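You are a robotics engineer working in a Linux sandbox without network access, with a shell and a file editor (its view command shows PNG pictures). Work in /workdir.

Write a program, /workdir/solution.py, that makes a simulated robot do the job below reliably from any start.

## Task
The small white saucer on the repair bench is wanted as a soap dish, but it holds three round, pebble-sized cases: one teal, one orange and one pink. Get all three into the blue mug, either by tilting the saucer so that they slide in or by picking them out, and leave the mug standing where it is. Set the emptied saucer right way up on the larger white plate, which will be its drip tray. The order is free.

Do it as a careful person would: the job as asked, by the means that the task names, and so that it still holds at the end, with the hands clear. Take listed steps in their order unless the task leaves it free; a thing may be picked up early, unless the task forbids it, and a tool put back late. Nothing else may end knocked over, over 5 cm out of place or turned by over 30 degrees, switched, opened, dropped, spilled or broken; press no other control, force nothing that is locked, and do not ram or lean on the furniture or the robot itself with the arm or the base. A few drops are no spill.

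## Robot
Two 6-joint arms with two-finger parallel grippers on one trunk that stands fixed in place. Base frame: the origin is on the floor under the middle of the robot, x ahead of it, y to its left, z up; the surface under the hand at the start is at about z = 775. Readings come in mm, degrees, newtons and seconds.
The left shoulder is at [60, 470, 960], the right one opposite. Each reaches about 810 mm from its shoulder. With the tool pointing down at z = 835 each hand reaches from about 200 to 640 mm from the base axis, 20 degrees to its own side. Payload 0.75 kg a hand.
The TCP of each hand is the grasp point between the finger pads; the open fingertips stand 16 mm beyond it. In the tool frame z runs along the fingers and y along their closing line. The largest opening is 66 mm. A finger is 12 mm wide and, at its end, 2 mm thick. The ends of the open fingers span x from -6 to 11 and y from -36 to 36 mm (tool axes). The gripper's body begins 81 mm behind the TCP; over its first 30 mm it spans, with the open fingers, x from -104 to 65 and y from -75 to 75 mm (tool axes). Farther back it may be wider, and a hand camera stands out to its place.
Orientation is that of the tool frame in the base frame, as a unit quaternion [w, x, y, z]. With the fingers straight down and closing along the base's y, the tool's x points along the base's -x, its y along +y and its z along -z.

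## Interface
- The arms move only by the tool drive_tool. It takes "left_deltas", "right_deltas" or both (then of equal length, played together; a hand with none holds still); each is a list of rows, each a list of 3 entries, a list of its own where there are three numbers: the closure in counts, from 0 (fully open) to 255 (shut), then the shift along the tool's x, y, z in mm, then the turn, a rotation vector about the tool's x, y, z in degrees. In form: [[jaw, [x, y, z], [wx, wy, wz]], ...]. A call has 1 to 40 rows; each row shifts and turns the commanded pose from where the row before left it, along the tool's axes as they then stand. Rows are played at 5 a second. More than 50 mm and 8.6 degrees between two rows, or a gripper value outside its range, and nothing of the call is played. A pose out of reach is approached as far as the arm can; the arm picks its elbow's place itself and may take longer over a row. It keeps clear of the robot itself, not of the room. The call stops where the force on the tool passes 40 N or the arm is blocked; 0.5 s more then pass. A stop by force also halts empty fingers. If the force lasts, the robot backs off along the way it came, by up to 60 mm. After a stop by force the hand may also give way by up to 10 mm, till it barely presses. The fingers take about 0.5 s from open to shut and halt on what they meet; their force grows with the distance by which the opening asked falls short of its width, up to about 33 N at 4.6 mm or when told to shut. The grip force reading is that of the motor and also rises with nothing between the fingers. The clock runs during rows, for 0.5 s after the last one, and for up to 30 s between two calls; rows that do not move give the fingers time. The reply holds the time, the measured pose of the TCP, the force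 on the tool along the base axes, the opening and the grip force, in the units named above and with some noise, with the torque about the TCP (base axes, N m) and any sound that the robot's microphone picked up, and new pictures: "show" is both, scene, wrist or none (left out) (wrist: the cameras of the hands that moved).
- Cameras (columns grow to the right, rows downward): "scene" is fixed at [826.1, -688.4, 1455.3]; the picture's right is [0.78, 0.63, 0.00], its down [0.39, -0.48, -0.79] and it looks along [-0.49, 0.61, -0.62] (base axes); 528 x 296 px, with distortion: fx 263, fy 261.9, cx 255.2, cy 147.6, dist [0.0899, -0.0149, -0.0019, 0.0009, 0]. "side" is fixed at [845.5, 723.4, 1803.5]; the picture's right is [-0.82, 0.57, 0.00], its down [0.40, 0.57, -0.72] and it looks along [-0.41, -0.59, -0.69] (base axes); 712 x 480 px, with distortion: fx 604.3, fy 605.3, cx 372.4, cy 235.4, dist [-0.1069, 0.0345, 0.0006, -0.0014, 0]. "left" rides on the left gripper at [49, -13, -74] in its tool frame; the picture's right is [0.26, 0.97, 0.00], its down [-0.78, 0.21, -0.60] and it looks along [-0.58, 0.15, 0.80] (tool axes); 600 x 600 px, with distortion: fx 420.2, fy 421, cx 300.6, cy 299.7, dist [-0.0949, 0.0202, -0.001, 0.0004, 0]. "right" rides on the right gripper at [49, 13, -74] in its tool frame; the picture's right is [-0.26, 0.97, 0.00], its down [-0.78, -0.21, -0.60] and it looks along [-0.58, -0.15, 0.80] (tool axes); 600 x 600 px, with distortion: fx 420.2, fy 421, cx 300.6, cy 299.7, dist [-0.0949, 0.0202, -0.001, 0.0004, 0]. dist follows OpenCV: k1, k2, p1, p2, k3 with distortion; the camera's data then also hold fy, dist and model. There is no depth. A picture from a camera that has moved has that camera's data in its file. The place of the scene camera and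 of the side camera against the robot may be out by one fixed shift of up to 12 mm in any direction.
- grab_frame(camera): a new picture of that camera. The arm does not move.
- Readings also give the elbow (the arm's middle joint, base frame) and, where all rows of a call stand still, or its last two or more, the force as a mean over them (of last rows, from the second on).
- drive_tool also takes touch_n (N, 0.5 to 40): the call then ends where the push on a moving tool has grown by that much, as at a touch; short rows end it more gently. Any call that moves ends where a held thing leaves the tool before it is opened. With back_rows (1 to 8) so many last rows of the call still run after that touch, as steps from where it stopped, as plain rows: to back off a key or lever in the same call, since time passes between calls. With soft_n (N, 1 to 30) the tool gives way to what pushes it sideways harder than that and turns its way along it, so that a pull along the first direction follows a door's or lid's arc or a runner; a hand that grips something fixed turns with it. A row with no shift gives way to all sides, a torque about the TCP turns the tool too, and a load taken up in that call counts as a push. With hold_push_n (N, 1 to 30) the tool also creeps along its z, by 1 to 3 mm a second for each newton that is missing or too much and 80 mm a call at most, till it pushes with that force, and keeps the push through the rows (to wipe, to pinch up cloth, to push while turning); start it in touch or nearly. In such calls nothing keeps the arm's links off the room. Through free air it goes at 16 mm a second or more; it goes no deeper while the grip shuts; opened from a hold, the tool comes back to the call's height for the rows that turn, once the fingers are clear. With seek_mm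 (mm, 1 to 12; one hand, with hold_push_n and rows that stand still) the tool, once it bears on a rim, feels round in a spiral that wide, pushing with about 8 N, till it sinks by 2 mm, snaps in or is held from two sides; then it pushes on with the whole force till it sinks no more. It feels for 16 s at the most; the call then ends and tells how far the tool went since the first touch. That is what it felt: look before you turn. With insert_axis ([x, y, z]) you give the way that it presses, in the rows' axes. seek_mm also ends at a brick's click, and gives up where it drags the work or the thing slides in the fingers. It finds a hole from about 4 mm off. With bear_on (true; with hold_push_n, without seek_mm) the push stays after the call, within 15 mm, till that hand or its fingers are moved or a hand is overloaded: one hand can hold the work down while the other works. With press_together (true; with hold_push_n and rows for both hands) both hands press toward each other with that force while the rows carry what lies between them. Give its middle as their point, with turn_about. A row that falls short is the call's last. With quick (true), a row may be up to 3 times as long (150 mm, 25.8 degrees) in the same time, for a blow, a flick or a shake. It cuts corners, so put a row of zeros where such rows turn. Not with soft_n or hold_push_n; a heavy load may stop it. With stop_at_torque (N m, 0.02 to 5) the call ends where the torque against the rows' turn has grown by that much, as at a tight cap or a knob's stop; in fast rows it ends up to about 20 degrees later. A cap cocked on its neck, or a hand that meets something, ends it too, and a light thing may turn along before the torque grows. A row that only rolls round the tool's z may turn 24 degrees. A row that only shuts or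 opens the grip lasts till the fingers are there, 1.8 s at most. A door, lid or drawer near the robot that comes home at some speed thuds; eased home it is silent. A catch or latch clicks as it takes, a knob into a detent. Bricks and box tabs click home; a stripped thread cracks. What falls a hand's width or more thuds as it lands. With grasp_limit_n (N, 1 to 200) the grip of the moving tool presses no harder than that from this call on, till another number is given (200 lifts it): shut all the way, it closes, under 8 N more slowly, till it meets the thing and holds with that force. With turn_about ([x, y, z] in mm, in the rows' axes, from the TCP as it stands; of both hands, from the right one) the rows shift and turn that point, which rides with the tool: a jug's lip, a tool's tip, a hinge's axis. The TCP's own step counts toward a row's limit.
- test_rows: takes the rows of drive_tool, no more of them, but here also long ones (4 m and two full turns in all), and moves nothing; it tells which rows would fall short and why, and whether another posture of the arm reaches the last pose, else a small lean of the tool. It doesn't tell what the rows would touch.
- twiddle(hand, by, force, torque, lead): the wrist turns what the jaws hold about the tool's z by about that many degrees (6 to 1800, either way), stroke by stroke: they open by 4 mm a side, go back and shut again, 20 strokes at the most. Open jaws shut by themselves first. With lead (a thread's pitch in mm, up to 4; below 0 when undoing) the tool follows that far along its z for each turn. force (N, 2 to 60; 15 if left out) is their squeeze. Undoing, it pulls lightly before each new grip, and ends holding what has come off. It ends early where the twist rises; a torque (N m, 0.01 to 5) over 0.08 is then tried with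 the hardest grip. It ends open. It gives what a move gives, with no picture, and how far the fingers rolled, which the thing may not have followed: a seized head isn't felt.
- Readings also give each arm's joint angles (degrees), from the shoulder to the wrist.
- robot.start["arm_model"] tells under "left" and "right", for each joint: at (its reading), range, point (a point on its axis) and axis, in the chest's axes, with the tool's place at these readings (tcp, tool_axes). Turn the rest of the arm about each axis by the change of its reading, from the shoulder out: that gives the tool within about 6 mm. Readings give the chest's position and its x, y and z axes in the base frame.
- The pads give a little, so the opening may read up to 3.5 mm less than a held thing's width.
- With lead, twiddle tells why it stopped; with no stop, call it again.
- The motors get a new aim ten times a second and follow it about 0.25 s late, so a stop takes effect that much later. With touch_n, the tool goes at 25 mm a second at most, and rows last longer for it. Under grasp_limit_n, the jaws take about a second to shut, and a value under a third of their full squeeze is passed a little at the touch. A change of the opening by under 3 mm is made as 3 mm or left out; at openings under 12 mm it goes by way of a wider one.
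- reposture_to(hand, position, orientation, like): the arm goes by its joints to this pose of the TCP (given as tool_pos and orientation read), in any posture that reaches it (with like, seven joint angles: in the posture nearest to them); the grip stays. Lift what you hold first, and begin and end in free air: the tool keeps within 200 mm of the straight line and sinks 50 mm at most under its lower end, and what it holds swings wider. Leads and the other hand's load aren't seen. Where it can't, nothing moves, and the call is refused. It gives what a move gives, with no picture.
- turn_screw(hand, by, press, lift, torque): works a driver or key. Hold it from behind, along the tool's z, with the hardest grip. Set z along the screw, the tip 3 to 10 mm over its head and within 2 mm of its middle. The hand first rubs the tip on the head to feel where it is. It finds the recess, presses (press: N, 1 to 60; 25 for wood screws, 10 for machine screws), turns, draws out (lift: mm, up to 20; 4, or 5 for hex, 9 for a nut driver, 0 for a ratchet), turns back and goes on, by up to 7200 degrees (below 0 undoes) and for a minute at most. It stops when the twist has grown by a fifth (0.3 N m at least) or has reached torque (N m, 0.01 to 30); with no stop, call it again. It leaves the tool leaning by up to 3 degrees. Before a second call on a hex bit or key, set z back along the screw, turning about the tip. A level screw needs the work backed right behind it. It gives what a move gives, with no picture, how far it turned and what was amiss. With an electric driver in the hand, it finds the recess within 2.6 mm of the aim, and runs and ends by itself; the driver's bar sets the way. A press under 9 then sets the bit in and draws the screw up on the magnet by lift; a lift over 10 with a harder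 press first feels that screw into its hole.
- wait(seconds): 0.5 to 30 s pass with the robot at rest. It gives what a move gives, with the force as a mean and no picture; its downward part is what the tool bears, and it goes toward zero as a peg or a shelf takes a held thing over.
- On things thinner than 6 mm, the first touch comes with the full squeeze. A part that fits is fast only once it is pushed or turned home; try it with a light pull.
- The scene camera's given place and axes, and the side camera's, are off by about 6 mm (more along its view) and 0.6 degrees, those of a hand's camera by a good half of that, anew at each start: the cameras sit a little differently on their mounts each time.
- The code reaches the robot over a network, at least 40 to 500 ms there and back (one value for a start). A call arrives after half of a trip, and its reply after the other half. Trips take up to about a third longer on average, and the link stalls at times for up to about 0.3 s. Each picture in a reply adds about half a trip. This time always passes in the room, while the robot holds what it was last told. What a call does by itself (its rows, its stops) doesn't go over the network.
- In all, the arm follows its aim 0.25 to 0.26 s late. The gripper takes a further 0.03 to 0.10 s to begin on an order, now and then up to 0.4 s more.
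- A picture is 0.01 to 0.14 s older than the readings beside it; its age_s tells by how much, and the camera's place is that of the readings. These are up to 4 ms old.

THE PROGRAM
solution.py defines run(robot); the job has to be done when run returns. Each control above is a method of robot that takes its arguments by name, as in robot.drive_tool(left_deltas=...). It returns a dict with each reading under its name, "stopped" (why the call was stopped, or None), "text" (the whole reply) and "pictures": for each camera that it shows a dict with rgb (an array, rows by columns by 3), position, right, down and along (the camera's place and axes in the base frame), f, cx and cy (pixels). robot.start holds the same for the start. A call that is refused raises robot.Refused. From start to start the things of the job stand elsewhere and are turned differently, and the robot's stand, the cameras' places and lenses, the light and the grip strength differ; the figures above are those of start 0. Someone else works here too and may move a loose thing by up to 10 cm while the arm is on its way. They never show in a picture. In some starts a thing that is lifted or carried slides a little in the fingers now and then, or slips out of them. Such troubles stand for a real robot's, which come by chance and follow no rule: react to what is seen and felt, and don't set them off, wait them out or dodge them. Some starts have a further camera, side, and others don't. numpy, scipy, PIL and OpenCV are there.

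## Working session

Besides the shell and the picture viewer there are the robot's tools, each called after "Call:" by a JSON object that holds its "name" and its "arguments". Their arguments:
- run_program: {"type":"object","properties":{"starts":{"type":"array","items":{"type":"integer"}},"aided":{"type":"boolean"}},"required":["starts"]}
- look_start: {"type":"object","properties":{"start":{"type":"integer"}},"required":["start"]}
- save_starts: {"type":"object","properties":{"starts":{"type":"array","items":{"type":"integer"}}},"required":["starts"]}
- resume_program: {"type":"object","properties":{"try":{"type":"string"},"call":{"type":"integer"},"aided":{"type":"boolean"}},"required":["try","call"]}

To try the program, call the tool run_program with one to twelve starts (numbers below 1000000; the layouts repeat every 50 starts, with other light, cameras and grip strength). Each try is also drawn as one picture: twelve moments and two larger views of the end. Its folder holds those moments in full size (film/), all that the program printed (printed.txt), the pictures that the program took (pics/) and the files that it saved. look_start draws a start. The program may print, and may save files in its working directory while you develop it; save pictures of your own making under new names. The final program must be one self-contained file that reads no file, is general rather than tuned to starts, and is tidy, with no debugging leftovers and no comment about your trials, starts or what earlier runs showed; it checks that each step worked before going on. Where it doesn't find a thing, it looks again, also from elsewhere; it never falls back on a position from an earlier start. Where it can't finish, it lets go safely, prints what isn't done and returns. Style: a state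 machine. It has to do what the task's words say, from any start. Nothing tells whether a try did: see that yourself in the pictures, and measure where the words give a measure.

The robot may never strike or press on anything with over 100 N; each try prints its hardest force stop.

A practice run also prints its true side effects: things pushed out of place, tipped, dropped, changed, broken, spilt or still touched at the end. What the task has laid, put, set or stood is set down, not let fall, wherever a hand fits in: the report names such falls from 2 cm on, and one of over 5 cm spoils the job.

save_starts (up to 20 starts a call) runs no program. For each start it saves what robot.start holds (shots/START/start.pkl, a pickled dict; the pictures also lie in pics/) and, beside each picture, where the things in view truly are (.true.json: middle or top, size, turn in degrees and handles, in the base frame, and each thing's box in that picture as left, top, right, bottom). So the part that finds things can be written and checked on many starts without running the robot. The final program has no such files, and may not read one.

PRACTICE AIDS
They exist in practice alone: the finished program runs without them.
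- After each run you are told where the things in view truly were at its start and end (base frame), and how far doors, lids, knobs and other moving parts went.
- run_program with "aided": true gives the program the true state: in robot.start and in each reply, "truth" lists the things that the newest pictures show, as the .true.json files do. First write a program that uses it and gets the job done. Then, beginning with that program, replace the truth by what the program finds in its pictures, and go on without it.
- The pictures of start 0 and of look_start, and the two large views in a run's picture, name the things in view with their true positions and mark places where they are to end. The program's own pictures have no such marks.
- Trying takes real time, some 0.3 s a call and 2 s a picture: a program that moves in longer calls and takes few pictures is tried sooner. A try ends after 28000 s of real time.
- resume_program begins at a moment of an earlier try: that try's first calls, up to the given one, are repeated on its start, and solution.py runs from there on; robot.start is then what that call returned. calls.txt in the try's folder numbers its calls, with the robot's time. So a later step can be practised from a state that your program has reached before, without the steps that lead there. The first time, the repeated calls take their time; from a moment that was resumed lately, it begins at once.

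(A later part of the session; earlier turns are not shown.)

Call:
{"name": "run_program", "arguments": {"starts": [204,209,205,215,218,221,222,223,225,226,227,228], "aided": true}}

```text
start 204: the program ran to its end; ended at 208 s after 105 calls; force stops 0; side effects: none; picture: runs/020_start204/film.png
truly, at the start (base frame, mm): earplug case middle [480.0, 9.0, 836.0], turned -90.0 degrees; mug middle [346.0, 203.0, 822.0], turned -174.0 degrees; earplug case middle [500.0, 42.0, 836.0], turned -90.0 degrees; earplug case middle [460.0, 42.0, 836.0], turned -90.0 degrees; saucer middle [480.0, 30.0, 830.0], turned -90.0 degrees; side plate middle [440.0, -169.0, 785.0], turned -72.0 degrees; duct tape middle [480.0, 30.0, 799.0], turned -90.0 degrees; valve middle [680.0, -180.0, 820.0], turned -90.0 degrees; nine volt battery middle [662.0, 100.0, 787.0], turned -90.0 degrees; valve middle [680.0, -250.0, 820.0], turned -90.0 degrees; nine volt battery middle [662.0, -40.0, 787.0], turned -90.0 degrees; nine volt battery middle [662.0, 30.0, 787.0], turned -90.0 degrees
truly, at the end (base frame, mm): mug middle [346.0, 203.0, 822.0], turned -174.0 degrees; earplug case middle [356.0, 212.0, 832.0], turned -86.0 degrees; saucer middle [446.0, -173.0, 791.0], turned -119.0 degrees; side plate middle [440.0, -169.0, 785.0], turned -72.0 degrees; fume extractor switch middle [690.0, -411.0, 908.0], turned to -0.0 degrees (shut 0.0, open 36.0); cartridge fuse middle [596.0, 552.0, 780.0], turned -90.0 degrees
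truly, parts that move: fume extractor switch turns from 0 (shut) to 36 (open) degrees: -0 at the start, -0 to -0 on the way, -0 at the end
[47] INJECTED ('dep', 'orange', 0.25) [486.5, 62.0, 922.1] 0.0
[48] TEXT []
[48] Setback: the left arm was stopped (injected slip)
[104] TRAIL sur ins pic dep ins pic dep ins pic dep REC sur ins pic dep ins tak set che wit REP | MB 197

start 209: the program ran to its end; ended at 253 s after 120 calls; force stops 0; side effects: none; picture: runs/020_start209/film.png
truly, at the start (base frame, mm): earplug case middle [480.0, 9.0, 836.0], turned -90.0 degrees; mug middle [485.0, 233.0, 822.0], turned -166.0 degrees; earplug case middle [500.0, 42.0, 836.0], turned -90.0 degrees; earplug case middle [460.0, 42.0, 836.0], turned -90.0 degrees; saucer middle [480.0, 30.0, 830.0], turned -90.0 degrees; side plate middle [483.0, -213.0, 785.0], turned 87.0 degrees; duct tape middle [480.0, 30.0, 799.0], turned -90.0 degrees; nine volt battery middle [662.0, 100.0, 787.0], turned -90.0 degrees
truly, at the end (base frame, mm): earplug case middle [512.0, 235.0, 812.0], turned -20.0 degrees; mug middle [485.0, 233.0, 822.0], turned -166.0 degrees; earplug case middle [484.0, 242.0, 819.0], turned -104.0 degrees; earplug case middle [502.0, 235.0, 792.0], turned -81.0 degrees; saucer middle [485.0, -211.0, 791.0], turned -111.0 degrees; side plate middle [483.0, -214.0, 785.0], turned 88.0 degrees; fume extractor switch middle [690.0, -411.0, 908.0], turned to -0.0 degrees (shut 0.0, open 36.0); cartridge fuse middle [596.0, 552.0, 780.0], turned -90.0 degrees
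truly, parts that move: fume extractor switch turns from 0 (shut) to 36 (open) degrees: -0 at the start, -0 to -0 on the way, -0 at the end
[75] INJECTED ('set', 'saucer', 0.55) [461.1, -186.4, 892.3] 0.0
[76] TEXT []
[76] Setback: the right arm was stopped (injected slip)
[83] Setback: the saucer is not in the plate's middle
[119] TRAIL sur ins pic dep ins pic dep ins pic dep ins tak set REC che REC sur fin tak set che wit REP | MB 220

start 205: the program ran to its end; ended at 337 s after 146 calls; force stops 0; side effects: none; picture: runs/020_start205/film.png
truly, at the start (base frame, mm): earplug case middle [530.0, -41.0, 836.0], turned -90.0 degrees; mug middle [539.0, 254.0, 822.0], turned -132.0 degrees; earplug case middle [550.0, -8.0, 836.0], turned -90.0 degrees; earplug case middle [510.0, -8.0, 836.0], turned -90.0 degrees; saucer middle [530.0, -20.0, 830.0], turned -90.0 degrees; side plate middle [433.0, -195.0, 785.0], turned 4.0 degrees; fuzz knob middle [442.0, -944.0, 819.0], turned to 135.0 degrees (shut 0.0, open 270.0); fuzz pedal footswitch middle [408.0, -970.0, 817.0], slid to -0.0 (shut 0.0, open 3.0); pedal battery lid middle [502.0, -970.0, 830.0], turned to -0.0 degrees (shut 0.0, open 100.0); fuzz pedal middle [470.0, -970.0, 798.0], turned -90.0 degrees; duct tape middle [530.0, -20.0, 799.0], turned -90.0 degrees
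truly, at the end (base frame, mm): earplug case middle [544.0, 280.0, 826.0], turned -57.0 degrees; mug middle [539.0, 254.0, 822.0], turned -132.0 degrees; earplug case middle [557.0, 254.0, 809.0], turned 126.0 degrees; saucer middle [441.0, -193.0, 791.0], turned -172.0 degrees; side plate middle [432.0, -197.0, 785.0], turned 4.0 degrees
truly, parts that move: fuzz knob turns from 0 (shut) to 270 (open) degrees: 135 at the start, 135 to 135 on the way, 135 at the end; fuzz pedal footswitch slides from 0 (shut) to 3 (open) mm: -0 at the start, -0 to -0 on the way, -0 at the end; pedal battery lid turns from 0 (shut) to 100 (open) degrees: -0 at the start, -0 to -0 on the way, -0 at the end; fume extractor switch turns from 0 (shut) to 36 (open) degrees: -0 at the start, -0 to -0 on the way, -0 at the end
[45] Setback: the orange case is not where it was
[105] INJECTED ('set', 'saucer', 0.5) [455.6, -201.9, 910.7] 0.0
[106] TEXT []
[106] Setback: the right arm was stopped (injected slip)
[111] Setback: the saucer is not in the plate's middle
[145] TRAIL sur ins pic dep ins pic dep put ins pic REC sur ins pic dep ins pic dep ins tak set REC che REC sur fin tak set che wit REP | MB 221

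start 215: the program ran to its end; ended at 360 s after 169 calls; force stops 0; side effects: none; picture: runs/020_start215/film.png
truly, at the start (base frame, mm): earplug case middle [530.0, -91.0, 836.0], turned -90.0 degrees; mug middle [528.0, 81.0, 822.0], turned 27.0 degrees; earplug case middle [550.0, -58.0, 836.0], turned -90.0 degrees; earplug case middle [510.0, -58.0, 836.0], turned -90.0 degrees; saucer middle [530.0, -70.0, 830.0], turned -90.0 degrees; side plate middle [468.0, -286.0, 785.0], turned -28.0 degrees; duct tape middle [530.0, -70.0, 799.0], turned -90.0 degrees; valve middle [730.0, -280.0, 820.0], turned -90.0 degrees; nine volt battery middle [712.0, -140.0, 787.0], turned -90.0 degrees
truly, at the end (base frame, mm): mug middle [528.0, 81.0, 822.0], turned 27.0 degrees; earplug case middle [515.0, 59.0, 820.0], turned -109.0 degrees; earplug case middle [498.0, 83.0, 813.0], turned 110.0 degrees; saucer middle [467.0, -289.0, 791.0], turned -107.0 degrees; side plate middle [468.0, -286.0, 785.0], turned -28.0 degrees
truly, parts that move: fume extractor switch turns from 0 (shut) to 36 (open) degrees: -0 at the start, -0 to -0 on the way, -0 at the end
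[67] INJECTED ('dep', 'pink', 0.6) [419.7, 26.1, 936.6] 0.0
[68] TEXT []
[68] Setback: the left arm was stopped (injected slip)
[76] Setback: the pink case is not where it was
[168] TRAIL sur ins pic dep put ins pic dep ins pic dep put ins pic dep REC sur ins pic REC sur ins pic dep ins pic dep put ins pic dep ins tak set che wit REP | MB 223

start 218: the program ran to its end; ended at 240 s after 106 calls; force stops 0; side effects: none; picture: runs/020_start218/film.png
truly, at the start (base frame, mm): earplug case middle [480.0, 9.0, 836.0], turned -90.0 degrees; mug middle [500.0, 262.0, 822.0], turned 142.0 degrees; earplug case middle [500.0, 42.0, 836.0], turned -90.0 degrees; earplug case middle [460.0, 42.0, 836.0], turned -90.0 degrees; saucer middle [480.0, 30.0, 830.0], turned -90.0 degrees; side plate middle [429.0, -191.0, 785.0], turned -174.0 degrees; duct tape middle [480.0, 30.0, 799.0], turned -90.0 degrees; valve middle [680.0, -180.0, 820.0], turned -90.0 degrees; nine volt battery middle [662.0, 100.0, 787.0], turned -90.0 degrees; valve middle [680.0, -250.0, 820.0], turned -90.0 degrees; nine volt battery middle [662.0, 30.0, 787.0], turned -90.0 degrees; nine volt battery middle [662.0, -40.0, 787.0], turned -90.0 degrees
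truly, at the end (base frame, mm): earplug case middle [530.0, 251.0, 812.0], turned -26.0 degrees; mug middle [500.0, 262.0, 822.0], turned 142.0 degrees; earplug case middle [500.0, 248.0, 832.0], turned -97.0 degrees; earplug case middle [516.0, 249.0, 792.0], turned 90.0 degrees; saucer middle [431.0, -192.0, 791.0], turned -111.0 degrees; side plate middle [429.0, -191.0, 785.0], turned -174.0 degrees; fume extractor switch middle [690.0, -411.0, 908.0], turned to -0.0 degrees (shut 0.0, open 36.0)
truly, parts that move: fume extractor switch turns from 0 (shut) to 36 (open) degrees: -0 at the start, -0 to -0 on the way, -0 at the end
[11] INJECTED ('dep', 'pink', 0.15) [460.7, 36.2, 920.6] 0.0
[12] TEXT []
[12] Setback: the left arm was stopped (injected slip)
[105] TRAIL sur ins pic dep REC sur ins pic dep ins pic dep ins pic dep ins tak set che wit REP | MB 193

start 221: the program ran to its end; ended at 300 s after 140 calls; force stops 0; side effects: none; picture: runs/020_start221/film.png
truly, at the start (base frame, mm): earplug case middle [480.0, -91.0, 836.0], turned -90.0 degrees; mug middle [481.0, 115.0, 822.0], turned 111.0 degrees; earplug case middle [500.0, -58.0, 836.0], turned -90.0 degrees; earplug case middle [460.0, -58.0, 836.0], turned -90.0 degrees; saucer middle [480.0, -70.0, 830.0], turned -90.0 degrees; side plate middle [456.0, -328.0, 785.0], turned 128.0 degrees; duct tape middle [480.0, -70.0, 799.0], turned -90.0 degrees
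truly, at the end (base frame, mm): earplug case middle [487.0, 82.0, 811.0], turned -166.0 degrees; mug middle [481.0, 115.0, 822.0], turned 111.0 degrees; earplug case middle [491.0, 112.0, 821.0], turned -113.0 degrees; saucer middle [459.0, -333.0, 791.0], turned -139.0 degrees; side plate middle [456.0, -328.0, 785.0], turned 127.0 degrees; fume extractor switch middle [690.0, -511.0, 908.0], turned to -0.0 degrees (shut 0.0, open 36.0)
truly, parts that move: fume extractor switch turns from 0 (shut) to 36 (open) degrees: -0 at the start, -0 to -0 on the way, -0 at the end; extractor fan rotor turns from 0 (shut) to 360 (open) degrees: 0 at the start, 0 to 0 on the way, 0 at the end
[97] INJECTED ('set', 'saucer', 0.45) [463.1, -272.4, 895.9] 0.0
[98] TEXT []
[98] Setback: the right arm was stopped (injected slip)
[105] Setback: the saucer is not in the plate's middle
[139] TRAIL sur ins pic dep ins pic dep put ins pic dep ins pic dep ins tak set REC che REC sur fin tak set che wit REP | MB 222

start 222: the program ran to its end; ended at 249 s after 107 calls; force stops 0; side effects: none; picture: runs/020_start222/film.png
truly, at the start (base frame, mm): earplug case middle [480.0, -91.0, 836.0], turned -90.0 degrees; mug middle [371.0, 122.0, 822.0], turned 105.0 degrees; earplug case middle [500.0, -58.0, 836.0], turned -90.0 degrees; earplug case middle [460.0, -58.0, 836.0], turned -90.0 degrees; saucer middle [480.0, -70.0, 830.0], turned -90.0 degrees; side plate middle [437.0, -315.0, 785.0], turned -46.0 degrees; duct tape middle [480.0, -70.0, 799.0], turned -90.0 degrees
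truly, at the end (base frame, mm): earplug case middle [365.0, 111.0, 812.0], turned 162.0 degrees; mug middle [371.0, 122.0, 822.0], turned 105.0 degrees; earplug case middle [381.0, 86.0, 799.0], turned -159.0 degrees; saucer middle [430.0, -317.0, 791.0], turned -110.0 degrees; side plate middle [437.0, -315.0, 785.0], turned -46.0 degrees; cartridge fuse middle [596.0, 452.0, 780.0], turned -90.0 degrees; fume extractor switch middle [690.0, -511.0, 908.0], turned to -0.0 degrees (shut 0.0, open 36.0); cartridge fuse middle [596.0, 502.0, 780.0], turned -90.0 degrees
truly, parts that move: fume extractor switch turns from 0 (shut) to 36 (open) degrees: -0 at the start, -0 to -0 on the way, -0 at the end
[51] INJECTED ('dep', 'teal', 0.7) [406.5, 35.9, 945.4] 0.0
[52] TEXT []
[52] Setback: the left arm was stopped (injected slip)
[106] TRAIL sur ins pic dep ins pic dep ins pic dep REC sur ins pic dep ins tak set che wit REP | MB 212

start 223: the program ran to its end; ended at 283 s after 125 calls; force stops 0; side effects: none; picture: runs/020_start223/film.png
truly, at the start (base frame, mm): earplug case middle [530.0, -41.0, 836.0], turned -90.0 degrees; mug middle [507.0, 239.0, 822.0], turned 87.0 degrees; earplug case middle [550.0, -8.0, 836.0], turned -90.0 degrees; earplug case middle [510.0, -8.0, 836.0], turned -90.0 degrees; saucer middle [530.0, -20.0, 830.0], turned -90.0 degrees; side plate middle [492.0, -240.0, 785.0], turned -130.0 degrees; duct tape middle [530.0, -20.0, 799.0], turned -90.0 degrees
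truly, at the end (base frame, mm): earplug case middle [500.0, 224.0, 832.0], turned -65.0 degrees; mug middle [507.0, 239.0, 822.0], turned 87.0 degrees; saucer middle [492.0, -239.0, 791.0], turned -108.0 degrees; side plate middle [492.0, -240.0, 785.0], turned -130.0 degrees
truly, parts that move: fume extractor switch turns from 0 (shut) to 36 (open) degrees: -0 at the start, -0 to -0 on the way, -0 at the end
[50] INJECTED ('dep', 'orange', 0.5) [445.8, 117.1, 933.2] 0.0
[51] TEXT []
[51] Setback: the left arm was stopped (injected slip)
[124] TRAIL sur ins pic dep ins pic dep put ins pic dep REC sur ins pic dep ins pic dep ins tak set che wit REP | MB 214

start 225: the program ran to its end; ended at 229 s after 105 calls; force stops 0; side effects: none; picture: runs/020_start225/film.png
truly, at the start (base frame, mm): earplug case middle [480.0, -41.0, 836.0], turned -90.0 degrees; mug middle [385.0, 284.0, 822.0], turned 104.0 degrees; earplug case middle [500.0, -8.0, 836.0], turned -90.0 degrees; earplug case middle [460.0, -8.0, 836.0], turned -90.0 degrees; saucer middle [480.0, -20.0, 830.0], turned -90.0 degrees; side plate middle [425.0, -266.0, 785.0], turned -29.0 degrees; duct tape middle [480.0, -20.0, 799.0], turned -90.0 degrees; blue lead middle [662.0, 218.0, 779.0]; nine volt battery middle [662.0, 50.0, 787.0], turned -90.0 degrees
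truly, at the end (base frame, mm): earplug case middle [376.0, 275.0, 819.0], turned -121.0 degrees; mug middle [384.0, 284.0, 822.0], turned 104.0 degrees; earplug case middle [399.0, 255.0, 812.0], turned -10.0 degrees; saucer middle [410.0, -266.0, 791.0], turned -105.0 degrees; side plate middle [424.0, -266.0, 785.0], turned -28.0 degrees; fume extractor switch middle [690.0, -461.0, 908.0], turned to -0.0 degrees (shut 0.0, open 36.0); cartridge fuse middle [596.0, 502.0, 780.0], turned -90.0 degrees; cartridge fuse middle [596.0, 552.0, 780.0], turned -90.0 degrees
truly, parts that move: fume extractor switch turns from 0 (shut) to 36 (open) degrees: -0 at the start, -0 to -0 on the way, -0 at the end
[51] INJECTED ('dep', 'teal', 0.35) [455.4, 51.0, 933.5] 0.0
[52] TEXT []
[52] Setback: the left arm was stopped (injected slip)
[104] TRAIL sur ins pic dep ins pic dep ins pic dep REC sur ins pic dep ins tak set che wit REP | MB 196

start 226: the program ran to its end; ended at 250 s after 114 calls; force stops 0; side effects: none; picture: runs/020_start226/film.png
truly, at the start (base frame, mm): earplug case middle [480.0, -41.0, 836.0], turned -90.0 degrees; mug middle [388.0, 271.0, 822.0], turned -14.0 degrees; earplug case middle [500.0, -8.0, 836.0], turned -90.0 degrees; earplug case middle [460.0, -8.0, 836.0], turned -90.0 degrees; saucer middle [480.0, -20.0, 830.0], turned -90.0 degrees; side plate middle [428.0, -240.0, 785.0], turned -159.0 degrees; duct tape middle [480.0, -20.0, 799.0], turned -90.0 degrees
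truly, at the end (base frame, mm): earplug case middle [362.0, 291.0, 819.0], turned 162.0 degrees; mug middle [388.0, 271.0, 822.0], turned -14.0 degrees; earplug case middle [382.0, 266.0, 812.0], turned -10.0 degrees; saucer middle [422.0, -252.0, 791.0], turned -170.0 degrees; side plate middle [428.0, -240.0, 785.0], turned -159.0 degrees; cartridge fuse middle [596.0, 502.0, 780.0], turned -90.0 degrees; fume extractor switch middle [690.0, -461.0, 908.0], turned to -0.0 degrees (shut 0.0, open 36.0); cartridge fuse middle [596.0, 552.0, 780.0], turned -90.0 degrees
truly, parts that move: fume extractor switch turns from 0 (shut) to 36 (open) degrees: -0 at the start, -0 to -0 on the way, -0 at the end; fuse tester button slides from 0 (shut) to 3 (open) mm: -0 at the start, -0 to -0 on the way, -0 at the end
[75] INJECTED ('set', 'saucer', 0.6) [449.4, -253.4, 905.6] 0.0
[76] TEXT []
[76] Setback: the right arm was stopped (injected slip)
[81] Setback: the saucer is not in the plate's middle
[113] TRAIL sur ins pic dep ins pic dep ins pic dep ins tak set REC che REC sur fin tak set che wit REP | MB 219

start 227: the program ran to its end; ended at 557 s after 212 calls; force stops 0; side effects: saucer was dropped, not set down; saucer was let fall 5 cm into its place; picture: runs/020_start227/film.png
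truly, at the start (base frame, mm): earplug case middle [530.0, 9.0, 836.0], turned -90.0 degrees; mug middle [562.0, 182.0, 822.0], turned -151.0 degrees; earplug case middle [550.0, 42.0, 836.0], turned -90.0 degrees; earplug case middle [510.0, 42.0, 836.0], turned -90.0 degrees; saucer middle [530.0, 30.0, 830.0], turned -90.0 degrees; side plate middle [493.0, -201.0, 785.0], turned 18.0 degrees; duct tape middle [530.0, 30.0, 799.0], turned -90.0 degrees
truly, at the end (base frame, mm): earplug case middle [589.0, 190.0, 812.0], turned -100.0 degrees; mug middle [562.0, 182.0, 822.0], turned -151.0 degrees; earplug case middle [585.0, 192.0, 832.0], turned -122.0 degrees; earplug case middle [573.0, 191.0, 792.0], turned -84.0 degrees; saucer middle [498.0, -125.0, 800.0], turned -82.0 degrees; side plate middle [493.0, -201.0, 785.0], turned 18.0 degrees
truly, parts that move: fume extractor switch turns from 0 (shut) to 36 (open) degrees: -0 at the start, -0 to -0 on the way, -0 at the end
[97] INJECTED ('set', 'saucer', 0.4) [470.6, -122.5, 904.5] 0.0
[98] TEXT []
[98] Setback: the right arm was stopped (injected slip)
[103] Setback: the saucer is not in the plate's middle
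[121] Setback: the saucer is not in the fingers
[128] Setback: the saucer is not in the plate's middle
[137] Setback: there is no room for a hand at the saucer's edge
[149] Setback: there is no room for a hand at the saucer's edge
[161] Setback: there is no room for a hand at the saucer's edge
[173] Setback: there is no room for a hand at the saucer's edge
[185] Setback: there is no room for a hand at the saucer's edge
[197] Setback: there is no room for a hand at the saucer's edge
[209] Setback: there is no room for a hand at the saucer's edge
[211] Not done: the saucer was not seen on the plate.
[211] TRAIL sur ins pic dep ins pic dep put ins pic dep ins pic dep ins tak set REC che REC sur fin tak REC che REC sur fin tak REC sur fin tak REC sur fin tak REC sur fin tak REC sur fin tak REC sur fin tak REC sur fin tak giv wit REP | MB 227

start 228: the program ran to its end; ended at 366 s after 163 calls; force stops 0; side effects: none; picture: runs/020_start228/film.png
truly, at the start (base frame, mm): earplug case middle [530.0, -91.0, 836.0], turned -90.0 degrees; mug middle [408.0, 124.0, 822.0], turned -176.0 degrees; earplug case middle [550.0, -58.0, 836.0], turned -90.0 degrees; earplug case middle [510.0, -58.0, 836.0], turned -90.0 degrees; saucer middle [530.0, -70.0, 830.0], turned -90.0 degrees; side plate middle [464.0, -287.0, 785.0], turned -124.0 degrees; duct tape middle [530.0, -70.0, 799.0], turned -90.0 degrees
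truly, at the end (base frame, mm): earplug case middle [429.0, 139.0, 821.0], turned 143.0 degrees; mug middle [408.0, 124.0, 822.0], turned -176.0 degrees; saucer middle [468.0, -289.0, 791.0], turned -119.0 degrees; side plate middle [464.0, -287.0, 785.0], turned -124.0 degrees
truly, parts that move: fume extractor switch turns from 0 (shut) to 36 (open) degrees: -0 at the start, -0 to -0 on the way, -0 at the end
[116] INJECTED ('set', 'saucer', 0.3) [508.7, -213.6, 901.1] 0.0
[117] TEXT []
[117] Setback: the right arm was stopped (injected slip)
[122] Setback: the saucer is not in the plate's middle
[162] TRAIL sur ins pic dep ins pic dep put ins pic dep ins pic dep put ins pic dep ins tak set REC che REC sur fin tak set che wit REP | MB 215
```

```bash
cd /workdir && ls && cat build.sh && wc -l src/* && cat src/z_dev.py
```

```text
__pycache__
build.sh
calib.py
ed.py
exp
fing.py
kin.py
lag.py
lag0.py
locks
off.py
pics
plan0.py
rect.py
replay.py
rp.py
runs
shots
skews.py
solution.py
src
src_bak1
src_bak2
src_bak3
start0
t1.py
t2.py
t3.py
t4.py
t_aside.py
t_case.py
t_coarse.py
t_col.py
t_edge.py
t_hover.py
t_inmug.py
t_list.py
t_m2.py
t_mem.py
t_mount.py
t_rim.py
t_slide.py
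t_slide2.py
t_survey.py
t_teal.py
tiles.py
tl.py
v
#!/bin/bash
# build.sh [final]
cd /workdir
if [ "$1" = final ]; then cat src/[a-y]_*.py > solution.py; else cat src/[a-z]_*.py > solution.py; fi
python3 -m py_compile solution.py && wc -l solution.py
  345 src/a_vision.py
  288 src/b_arm.py
  278 src/c_scene.py
  414 src/d_job.py
  129 src/z_dev.py
 1454 total


# ================= development only =================
import pickle, time, traceback, builtins, resource
np.set_printoptions(precision=1, suppress=True, linewidth=200)
NO_SIDE = False
import os
FAULTS = dict(enumerate([('set', 'saucer', f) for f in (0.3, 0.4, 0.45, 0.5, 0.55, 0.6)] + [('dep', 'pink', 0.15), ('dep', 'teal', 0.35), ('dep', 'orange', 0.5), ('dep', 'pink', 0.6), ('dep', 'teal', 0.7), ('dep', 'orange', 0.25)]))
def _which():
    for k in FAULTS:
        try: os.close(os.open(f'/workdir/locks/{k}', os.O_CREAT | os.O_EXCL)); return k
        except FileExistsError: pass
        except OSError: return int(time.time() * 1e6) % len(FAULTS)
_JOB = []
_ji = Job.__init__
def _ji2(self, robot): _JOB.append(self); _ji(self, robot)
Job.__init__ = _ji2
def _fault(r, kw):
    job = _JOB[0] if _JOB else None
    f = FAULTS.get(_START[0])
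    if not f or not job or not getattr(job, 'load', None): return None
    h = 'left' if 'left_deltas' in kw else 'right'; rows = kw[h + '_deltas']
    if job.load.name != f[1] or _TRAIL[-1] != f[0] or h != job.load.arm.side or sum(np.linalg.norm(x[1]) for x in rows) < 40: return None
    del FAULTS[_START[0]]
    k = max(1, int(len(rows) * f[2])); z = [0, 0, 0]
    out = r.drive_tool(**{h + '_deltas': rows[:k] + [[0, z, z]] * 5})
    out = r.drive_tool(**{h + '_deltas': [[255, z, z]] * 5})
    print('INJECTED', f, out[h + '_tool_pos'], out[h + '_width'])
    return dict(out, stopped='injected slip')
_START = [None]
_LOG, _VIEWS, _TILES, _CALLS, _OUT = [], [], [], [], []
def print(*a):
    if not _OUT: _OUT.append(open('detail.txt', 'w'))
    builtins.print(*a, file=_OUT[0], flush=True)
    if not str(a[0]).startswith((' ', 'STATE')): builtins.print(f'[{len(_LOG)-1}]', *a, flush=True)
def _light(o): return dict(o, pictures={c: {k: v for k, v in q.items() if k != 'rgb'} for c, q in o.get('pictures', {}).items()})
class _Spy:
    def __init__(s, r):
        s.r = r; s.start = dict(r.start); s.Refused = r.Refused; s.start['pictures'] = dict(s.start['pictures'])
        if 'scene' not in s.start['pictures']:
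            for c in ('left', 'right', 'scene', 'side'):
                if c not in s.start['pictures']:
                    o = r.grab_frame(camera=c); s.start['pictures'].update(o['pictures'])
        _LOG.append(('start', {}, _light(s.start)))
        _START[0] = _which()
        if NO_SIDE: s.start['pictures'].pop('side', None)
    def __getattr__(s, n):
        def f(**kw):
            out = (n == 'drive_tool' and _fault(s.r, kw)) or getattr(s.r, n)(**kw); _LOG.append((n, kw, _light(out)))
            if n == 'drive_tool':
                h = 'left' if 'left_deltas' in kw else 'right'
                print(f"   [{len(_LOG)-1}] t={out['time']:.1f} {h[0]} n={len(kw[h+'_deltas'])} p", np.array(out[h+'_tool_pos']), 'q', np.array(out[h+'_joint angles'])[[0,1,3,4,5,6]].round().astype(int),
                      'F', np.array(out[h+'_force']).round().astype(int), 'w', out[h+'_width'], out[h+'_finger_force'], 'STOP' if out['stopped'] else '', 'PIC' if out['pictures'] else '')
            extra = [l for l in out['text'].split('\n') if l and not l.startswith(('left_','right_','chest','time','left joints','right joints'))]
            if out.get('stopped') or any(k in out['text'] for k in ('reach', 'sound', 'heard', 'thud')): print('TEXT', extra)
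            return out
        return f
def _tile(v):
    im = np.ascontiguousarray(v.raw.copy())
    cv2.drawContours(im, cv2.findContours(v.hidden, cv2.RETR_LIST, cv2.CHAIN_APPROX_SIMPLE)[0], -1, (255, 255, 0), 1)
    for m in v.marks:
        for q in m: cv2.circle(im, (int(round(q[0])), int(round(q[1]))), 2, (255, 0, 0), -1)
    cv2.putText(im, str(v.n), (5, 30), 0, 1, (0, 255, 0), 2)
    k = 600 / max(im.shape[:2]); im = cv2.resize(im, None, fx=k, fy=k); T = np.zeros((600, 600, 3), np.uint8); T[:im.shape[0], :im.shape[1]] = im[:600, :600]
    _TILES.append((v.n, cv2.imencode('.jpg', T, [1, 85])[1]))
_init = View.__init__
def _vinit(self, picture):
    _init(self, picture); self.raw = picture['rgb']; self.marks = []; self.n = len(_LOG) - 1; _VIEWS.append(self)
    if len(_VIEWS) > 1: _tile(_VIEWS.pop(0))
View.__init__ = _vinit
def _plain(f): return f and (f.top, f.axis)
def _record(kind, scene, view, name, result, **more):
    _CALLS.append(dict(kind=kind, n=view.n, name=name, position=view.position, axes=view.axes, hidden=cv2.imencode('.png', view.hidden)[1], edge=scene.edge,
                       rims={k: _plain(f) for k, f in scene.rims.items()}, in_mug=set(scene.in_mug), result=result, **more))
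def _marked(fn, shapes, kind):
    def f(self, view, name, *a, **k):
        t = time.process_time(); fit = fn(self, view, name, *a, **k); _record(kind, self, view, name, _plain(fit))
        if fit:
            view.marks.append(view.project(outline(view, body_points(shapes[name], fit.top, fit.axis), 60)[0]))
            print(f'      {name}', fit.top, 'tilt', swing(UP, fit.axis)[:2], f'm {fit.matched:.2f} s {fit.seen:.2f} {time.process_time()-t:.1f}s')
        else: print(f'      {name} NOT FOUND {time.process_time()-t:.1f}s')
        return fit
    return f
Scene.find_rim = _marked(Scene.find_rim, RIMS, 'rim'); Scene.find_case = _marked(Scene.find_case, CASES, 'case')
_fs = Scene.find_saucer_on_plate; _fs2 = _marked(lambda self, view, name: _fs(self, view), RIMS, 'well'); Scene.find_saucer_on_plate = lambda self, view: _fs2(self, view, 'saucer')
_sm = Scene.seen_in_mug
def _sm2(self, view, name):
    r = _sm(self, view, name); _record('mug', self, view, name, r); print('      in mug?', name, r); return r
Scene.seen_in_mug = _sm2
_TRAIL = []
def _state(name):
    fn = getattr(Job, name)
    def f(self):
        print('STATE', name, 'in mug', sorted(self.scene.in_mug)); _TRAIL.append(name[:3] if name[:3] not in ('rec', 'rep') else name.upper()[:3]); return fn(self)
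    setattr(Job, name, f)
for _n in 'survey inspect pick put_aside deposit take_saucer set_saucer check_saucer find_saucer recover give_up withdraw report'.split(): _state(_n)
_sh = Job.see_held_saucer
def _sh2(self):
    before = self.load.rim; ok = _sh(self); r = self.load.placed(); hand = self.load.arm.true()
    print('      held', ok, self.load.rim.top, self.load.rim.axis * 57.3, 'at', r.top, 'tilt', swing(UP, r.axis)[:2])
    _record('held', self.scene, _VIEWS[-1], 'saucer', ok and _plain(self.load.rim), before=_plain(before), hand=(hand.position, hand.axes))
    _VIEWS[-1].marks.append(_VIEWS[-1].project(outline(_VIEWS[-1], body_points(SAUCER, r.top, r.axis), 60)[0])); return ok
Job.see_held_saucer = _sh2
_ar = Arm.arrive
def _ar2(self, position, *a):
    try: _ar(self, position, *a)
    finally: print('      left over', position - self.pose.position)
Arm.arrive = _ar2
_lt = Arm.lower_to_touch
def _lt2(self, z):
    _lt(self, z); print('      touch at', round(self.pose.position[2] - z, 1))
Arm.lower_to_touch = _lt2
_level = Arm.level
def _lv(self, view, rim):
    out = _level(self, view, rim); print('      ->', out.top, 'skew', self.skew, 'mount', self.mount.position); return out
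Arm.level = _lv
_plan = plan_next_pick
def plan_next_pick(arms, scene):
    t = time.process_time(); g = _plan(arms, scene)
    if g.arm: print('      PLAN', g.name, g.arm.side, round(g.score, 2), 'room', round(g.room, 2), 'posture', g.arm.posture(Pose(scene.cases[g.name].top, g.axes)), f'{time.process_time()-t:.1f}s')
    return g
_run = run
def run(robot):
    try: _run(_Spy(robot))
    except Exception: print(traceback.format_exc())
    finally:
        for v in _VIEWS: _tile(v)
        print('TRAIL', ' '.join(_TRAIL), '| MB', resource.getrusage(resource.RUSAGE_SELF).ru_maxrss // 1024)
        pickle.dump(_LOG, open('log.pkl', 'wb')); pickle.dump(_TILES[2:], open('tiles.pkl', 'wb')); pickle.dump(_CALLS, open('finds.pkl', 'wb'))
```

```bash
cd /workdir && cat src/a_vision.py
```

```text
"""Empty a saucer's three cases into a mug, then set the saucer on a plate.

Lengths are in mm and angles in degrees, in the robot's base frame unless said otherwise.
"""
import copy
import functools
import itertools
from dataclasses import dataclass, field, replace

import cv2
import numpy as np
from scipy.ndimage import map_coordinates, maximum_filter
from scipy.spatial.transform import Rotation

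UP = np.array([0.0, 0.0, 1.0])
BENCH_Z = 775.0
WORK_X, WORK_Y = (230.0, 760.0), (-560.0, 560.0)


# ---------------------------------------------------------------- geometry

def turn(vector):
    return Rotation.from_rotvec(vector, degrees=True).as_matrix()


def turn_vector(matrix):
    return Rotation.from_matrix(matrix).as_rotvec(degrees=True)


def unit(vector):
    return vector / np.maximum(np.linalg.norm(vector, axis=-1, keepdims=True), 1e-9)


def swing(start, end):
    """The shortest turn from one direction to another, as a rotation vector."""
    cross = np.cross(start, end)
    return unit(cross) * np.degrees(np.arctan2(np.linalg.norm(cross), start @ end))


def heading(azimuth):
    return np.array([np.cos(np.radians(azimuth)), np.sin(np.radians(azimuth)), 0.0])


def bearing(vector):
    return float(np.degrees(np.arctan2(vector[1], vector[0])))


def apart(a, b):
    """Distance in plan."""
    return float(np.hypot(a[0] - b[0], a[1] - b[1]))


def at_height(point, z):
    return np.array([point[0], point[1], z], float)


def level_grid(xs, ys, z):
    return np.stack([*np.meshgrid(xs, ys), np.full((len(ys), len(xs)), z)], axis=-1)


def revolve(profile, count=48):
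    angles = np.arange(count) * 2 * np.pi / count
    return np.array([(r * np.cos(a), r * np.sin(a), z) for r, z in profile for a in angles])


# ---------------------------------------------------------------- the things

@dataclass(frozen=True)
class Shape:
    """A round thing. Its origin is the middle of its top; tone weighs R, G and B to make it stand out."""
    radius: float
    height: float
    profile: tuple
    tone: tuple = None


SAUCER = Shape(74.5, 20.0, ((73.3, 0.0), (74.6, -1.2), (73.8, -3.0)))
WELL = Shape(31.0, 0.0, ((31.0, 0.0),))     # the ring in the saucer's middle, 13 mm under its rim
PLATE = Shape(99.3, 20.0, ((98.0, 0.0), (99.3, -1.2), (98.5, -3.0)))
MUG = Shape(39.0, 95.0, ((37.0, -0.3),))
CASE_PROFILE = ((17.0, 0.0), (18.0, -1.0), (18.0, -19.0), (17.0, -20.0))
CASES = {"teal": Shape(18.0, 20.0, CASE_PROFILE, (-1.0, 1.0, 0.0)),
         "orange": Shape(18.0, 20.0, CASE_PROFILE, (0.0, 1.0, -1.0)),
         "pink": Shape(18.0, 20.0, CASE_PROFILE, (0.5, -1.0, 0.5))}
COLOURS = {"teal": (158, 200, 0.08, 1.0), "orange": (12, 55, 0.4, 1.0), "pink": (298, 364, 0.12, 0.62),
           "mug": (200, 242, 0.4, 1.0), "floor": (12, 46, 0.3, 1.0)}    # the ranges of hue and saturation


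@dataclass
class Fit:
    """Where a shape lies in a picture, and how well its outline was matched."""
    top: np.ndarray
    axis: np.ndarray
    matched: float = 0.0
    seen: float = 0.0
    covariance: np.ndarray = None


# ---------------------------------------------------------------- pictures

class View:
    """A picture with its camera model. hidden marks the pixels that the hand's own fingers cover."""

    def __init__(self, picture):
        rgb = cv2.GaussianBlur(np.asarray(picture["rgb"], np.float32), (0, 0), 0.8)
        brightest, darkest = rgb.max(axis=2), rgb.min(axis=2)
        greys = rgb[(brightest - darkest < 0.22 * brightest) & (darkest > 40) & (brightest < 250)]
        cast = np.median(greys / greys.mean(axis=1, keepdims=True), axis=0) if len(greys) > 200 else 1.0
        self.rgb = np.where(darkest[..., None] > 248, rgb, rgb / cast).astype(np.float32)
        self.white = self.rgb.min(axis=2)
        self.hsv = cv2.cvtColor(self.rgb / 255, cv2.COLOR_RGB2HSV)
        self.hidden = np.zeros(self.white.shape, np.uint8)
        self.position = np.array(picture["position"], float)
        self.axes = Rotation.from_matrix(np.array([picture[k] for k in ("right", "down", "along")]).T).as_matrix()
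        self.focal = np.array([picture["f"], picture.get("fy", picture["f"])])
        self.middle = np.array([picture["cx"], picture["cy"]])
        self.distortion = np.array(picture.get("dist", np.zeros(5)), float)

    def project(self, points):
        """Pixels of points; those far outside the field of view land far outside the picture."""
        local = (np.asarray(points) - self.position) @ self.axes
        flat = local[..., :2] / np.maximum(local[..., 2:], 1e-3)
        x, y = flat[..., 0], flat[..., 1]
        k1, k2, p1, p2, k3 = self.distortion
        r2 = np.minimum(x * x + y * y, 1.8)
        bent = flat * (1 + r2 * (k1 + r2 * (k2 + r2 * k3)))[..., None]
        x, y = np.clip(x, -1.4, 1.4), np.clip(y, -1.4, 1.4)
        bent += np.stack([2 * p1 * x * y + p2 * (r2 + 2 * x * x), p1 * (r2 + 2 * y * y) + 2 * p2 * x * y], axis=-1)
        return np.clip(bent * self.focal + self.middle, -1e4, 1e4)

    def ray(self, pixels):
        matrix = np.array([[self.focal[0], 0, self.middle[0]], [0, self.focal[1], self.middle[1]], [0, 0, 1]])
        flat = cv2.undistortPoints(np.array(pixels, float).reshape(-1, 1, 2), matrix, self.distortion)
        return flat.reshape(np.shape(pixels)) @ self.axes[:, :2].T + self.axes[:, 2]

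    def on_plane(self, pixels, z):
        rays = self.ray(pixels)
        return self.position + rays * (z - self.position[2]) / np.minimum(rays[..., 2:], -1e-3)

    @staticmethod
    def sample(image, pixels, outside=np.nan):
        return map_coordinates(np.asarray(image, np.float32), [pixels[..., 1], pixels[..., 0]], order=1, cval=outside)

    @staticmethod
    def nearest(image, pixels):
        pixels = np.clip(pixels.round().astype(int), 0, np.array(image.shape[1::-1]) - 1)
        return image[pixels[..., 1], pixels[..., 0]]

    def shows(self, pixels):
        return self.sample(self.hidden, pixels, outside=1.0) == 0

    def coloured(self, name):
        first, last, palest, fullest = COLOURS[name]
        hue, saturation, value = np.moveaxis(self.hsv, 2, 0)
        return (((hue - first) % 360 < last - first) & (saturation > palest) & (saturation <= fullest)
                & (saturation * value > 0.05))

    def relief(self, shape):
        """The picture as one channel in which the shape is brighter than its surroundings."""
        return self.white if shape.tone is None else self.rgb @ np.array(shape.tone, np.float32)

    def edge_strength(self, points, normals, shifts, blur):
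        """For each shift of the points, from 0 to 1, how sharply the colour changes along the normals there."""
        down, right = np.gradient(cv2.GaussianBlur(np.sqrt(self.rgb), (0, 0), blur), axis=(0, 1))
        total = np.zeros(len(shifts))
        for point, normal in zip(points, normals):
            pixels = self.project(point + shifts)
            change = np.linalg.norm(self.nearest(right, pixels) * normal[0] + self.nearest(down, pixels) * normal[1],
                                    axis=-1)
            total += change / (change + 0.12)
        return total / len(points)

    def silhouette(self, points):
        """The corners of the convex outline of points, in order."""
        local = (points - self.position) @ self.axes
        ahead = local[:, 2] > 3
        if ahead.sum() < 3:
            return np.empty((0, 3))
        flat = (local[ahead, :2] / local[ahead, 2:]).astype(np.float32)
        return points[ahead][cv2.convexHull(flat, returnPoints=False)[:, 0]]

    def cover(self, points):
        """The pixels that a convex body covers."""
        mask = np.zeros(self.white.shape, np.uint8)
        corners = self.silhouette(points)
        if len(corners) > 2:
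            edge = np.linspace(corners, np.roll(corners, -1, axis=0), 8, endpoint=False, axis=1).reshape(-1, 3)
            cv2.fillPoly(mask, [self.project(edge).round().astype(np.int32)], 1)
        return mask


def grown(mask, pixels):
    return cv2.dilate(mask.astype(np.uint8), np.ones((2 * pixels + 1, 2 * pixels + 1), np.uint8))


def solid(mask, pixels):
    """A mask without its specks and thin lines."""
    return cv2.morphologyEx(mask.astype(np.uint8), cv2.MORPH_OPEN, np.ones((pixels, pixels), np.uint8))


def body_points(shape, top, axis=UP):
    return top + revolve(shape.profile) @ turn(swing(UP, axis)).T


def outline(view, points, count=110):
    """Evenly spread points of a convex body's outline, with the outline's outward normals in the picture."""
    corners = view.silhouette(points)
    if len(corners) < 3:
        return np.empty((0, 3)), np.empty((0, 2))
    corners = np.vstack([corners, corners[:1]])
    run = np.r_[0, np.cumsum(np.linalg.norm(np.diff(unit(corners - view.position), axis=0), axis=1))]
    marks = np.linspace(0, run[-1], count, endpoint=False)
    edge = np.stack([np.interp(marks, run, corners[:, k]) for k in range(3)], axis=1)
    pixels = view.project(edge)
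    along = unit(np.roll(pixels, -1, axis=0) - np.roll(pixels, 1, axis=0))
    return edge, np.c_[along[:, 1], -along[:, 0]]


def find_edges(view, image, pixels, normals, reach, least):
    """Along each normal, the sharpest fall of the image within reach: its offset, and whether there is one."""
    steps = np.arange(-reach - 1.5, reach + 1.6, 0.5)
    places = pixels[:, None] + steps[None, :, None] * normals[:, None]
    values = np.where(view.shows(places), view.sample(image, places), np.nan)
    fall = np.nan_to_num(values[:, :-4] - values[:, 4:])
    best = 1 + np.argmax(np.sqrt(np.maximum(fall[:, 1:-1], 0)) * (1 - 0.4 * (steps[3:-3] / reach) ** 2), axis=1)
    before, peak, after = (fall[np.arange(len(fall)), best + k] for k in (-1, 0, 1))
    between = np.clip((before - after) / np.minimum(before - 2 * peak + after, -1e-6) / 2, -1, 1)
    return steps[best + 2] + 0.5 * between, peak > least


def align(place, count, offsets, normals, prior, weight, tolerance):
    """Robust least squares for the change of `count` parameters that moves place(change) onto the edges found.

    prior(change) gives further residuals in standard deviations. Returns the change and its covariance.
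    """
    change, nudge = np.zeros(count), 0.02
    origin = place(change)

    def residuals(x):
        return np.r_[np.sum((place(x) - origin) * normals, axis=1) - offsets, prior(x)]

    for scale in np.geomspace(4 * tolerance, tolerance, 5):
        errors = residuals(change)
        slopes = np.stack([(residuals(change + nudge * e) - errors) / nudge for e in np.eye(count)], axis=1)
        weights = np.ones(len(errors))
        weights[:len(offsets)] = weight / (1 + (errors[:len(offsets)] / scale) ** 2) ** 2
        covariance = np.linalg.inv(slopes.T @ (slopes * weights[:, None]))
        change -= covariance @ slopes.T @ (weights * errors)
    return change, covariance


def fit_shape(view, shape, top, axis=UP, slack=15.0, rise=8.0, lean=3.0, image=None, skip=None, least=10.0):
    """Match a shape's outline to the picture's edges, from a guess that is good to slack mm in the picture's plane,
    rise mm along the axis and lean degrees. Edges that border on the mask skip are left out.

    Blur moves all edges outward or inward alike, so that bloom is fitted too."""
    image = view.relief(shape) if image is None else image
    guess, frame = np.array(top, float), turn(swing(UP, axis))
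    top, tilt = guess.copy(), np.zeros(2)
    widest = float(np.clip(slack * view.focal[0] / np.linalg.norm(guess - view.position), 4, 60))
    for reach in [*np.geomspace(widest, 3, 5), 3.0]:
        tilted = turn(frame[:, :2] @ tilt) @ frame[:, 2]
        edge, normals = outline(view, body_points(shape, top, tilted))
        if len(edge) == 0:
            return Fit(top, tilted)
        pixels = view.project(edge)
        offsets, found = find_edges(view, image, pixels, normals, reach, least)
        seen = view.shows(pixels)
        if skip is not None:
            clear = view.sample(skip, pixels + (offsets * found + 3)[:, None] * normals, outside=0.0) == 0
            seen, found = seen & clear, found & clear
        if found.sum() < 10:
            return Fit(top, tilted, 0.0, float(seen.mean()))
        arms = edge[found] - top

        def place(x):
            return view.project(top + x[:3] + arms @ turn(frame[:, :2] @ x[3:5]).T) + x[5] * normals[found]

        def prior(x):
            return np.r_[(top + x[:3] - guess) @ frame / [3 * slack, 3 * slack, rise],
                         (tilt + x[3:5]) / lean, x[5] / 0.6]

        tolerance = max(reach / 3, 1.2)
        change, covariance = align(place, 6, offsets[found], normals[found], prior, 0.6 / tolerance ** 2, tolerance)
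        top, tilt = top + change[:3], tilt + change[3:5]
    close = found & seen & (np.abs(offsets - change[5]) < 1.5)
    return Fit(top, turn(frame[:, :2] @ tilt) @ frame[:, 2], float(close.sum() / max(seen.sum(), 1)),
               float(seen.mean()), covariance[:5, :5])


def guesses_near(view, shape, known, count=3):
    """A known rim's top and axis, then those of its outline slid and scaled to where the picture shows it best."""
    yield known.top, known.axis
    edge, normals = outline(view, body_points(shape, known.top, known.axis), 60)
    if len(edge) == 0:
        return
    slope = np.stack(np.gradient(cv2.GaussianBlur(np.sqrt(view.white), (0, 0), 2.0))[::-1], axis=-1)
    slope[grown(view.hidden, 3) > 0] = slope[[0, -1]] = slope[:, [0, -1]] = 0.0
    slope /= np.linalg.norm(slope, axis=-1, keepdims=True) + 0.25
    centre, sight = view.project(known.top), known.top - view.position
    span = np.linspace(-0.2, 0.2, 43) * view.focal[0]
    trials = np.array(list(itertools.product(span, span, np.linspace(0.88, 1.12, 9))))
    costs = sum(view.nearest(slope, centre + (pixel - centre) * trials[:, 2:] + trials[:, :2]) @ normal
                for pixel, normal in zip(view.project(edge), normals))
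    for _ in range(count):
        best = trials[np.argmin(costs)]
        costs[np.linalg.norm(trials[:, :2] - best[:2], axis=1) < 14] = np.inf
        correction = turn(swing(unit(sight), unit(view.ray(centre + best[:2]))))
        yield view.position + correction @ sight / best[2], correction @ known.axis


def ring_candidates(view, shape, z, near=None, within=None, count=4):
    """Likely middles of a bright, level ring of the shape's size at height z, best first."""
    step = 3.0
    grid = level_grid(*(np.arange(low - 110, high + 110, step) for low, high in (WORK_X, WORK_Y)), z)
    pixels = view.project(grid)
    plan = cv2.GaussianBlur(np.sqrt(view.sample(view.white, pixels, outside=0.0)), (0, 0), 0.8)
    slope = np.stack(np.gradient(plan)[::-1]) * (1 - grown(~view.shows(pixels), 2))
    slope /= np.hypot(*slope) + 0.3
    half = int(1.3 * shape.radius / step) + 3
    dx, dy = np.meshgrid(np.arange(-half, half + 1) * step, np.arange(-half, half + 1) * step)
    distance = np.maximum(np.hypot(dx, dy), 1e-6)
    score = np.zeros(plan.shape)
    for scale in (0.92, 0.96, 1.0, 1.04, 1.08):
        ring = np.exp(-0.5 * ((distance - scale * shape.profile[0][0]) / 2.5) ** 2)
        ring /= ring.sum() * distance
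        score = np.maximum(score, -cv2.filter2D(slope[0], -1, ring * dx) - cv2.filter2D(slope[1], -1, ring * dy))
    allowed = (np.abs(grid[..., 0] - np.mean(WORK_X)) < np.ptp(WORK_X) / 2) & (np.abs(grid[..., 1]) < WORK_Y[1])
    if near is not None:
        allowed &= np.hypot(grid[..., 0] - near[0], grid[..., 1] - near[1]) < within
    if shape is MUG:
        collar = ((distance > 33) & (distance < 55)).astype(float)
        blue = view.sample(view.coloured("mug"), pixels, outside=0.0)
        score *= np.clip(cv2.filter2D(blue, -1, collar / collar.sum()) / 0.08, 0, 1)
    score *= allowed
    peaks = np.argwhere((score == maximum_filter(score, 11)) & (score > 0.07))
    return [grid[i, j] for i, j in sorted(peaks, key=lambda p: -score[p[0], p[1]])[:count]]


def bench_edge(view):
    """The x of the bench's near edge, short of which the floor shows, or None."""
    xs = np.arange(200.0, 460.0, 2.0)
    pixels = view.project(level_grid(xs, np.arange(-450.0, 451.0, 5.0), BENCH_Z))
    floor = view.sample(view.coloured("floor"), pixels, outside=0.0).mean(axis=0) > 0.12
    return xs[floor].max() if floor.any() else None
```

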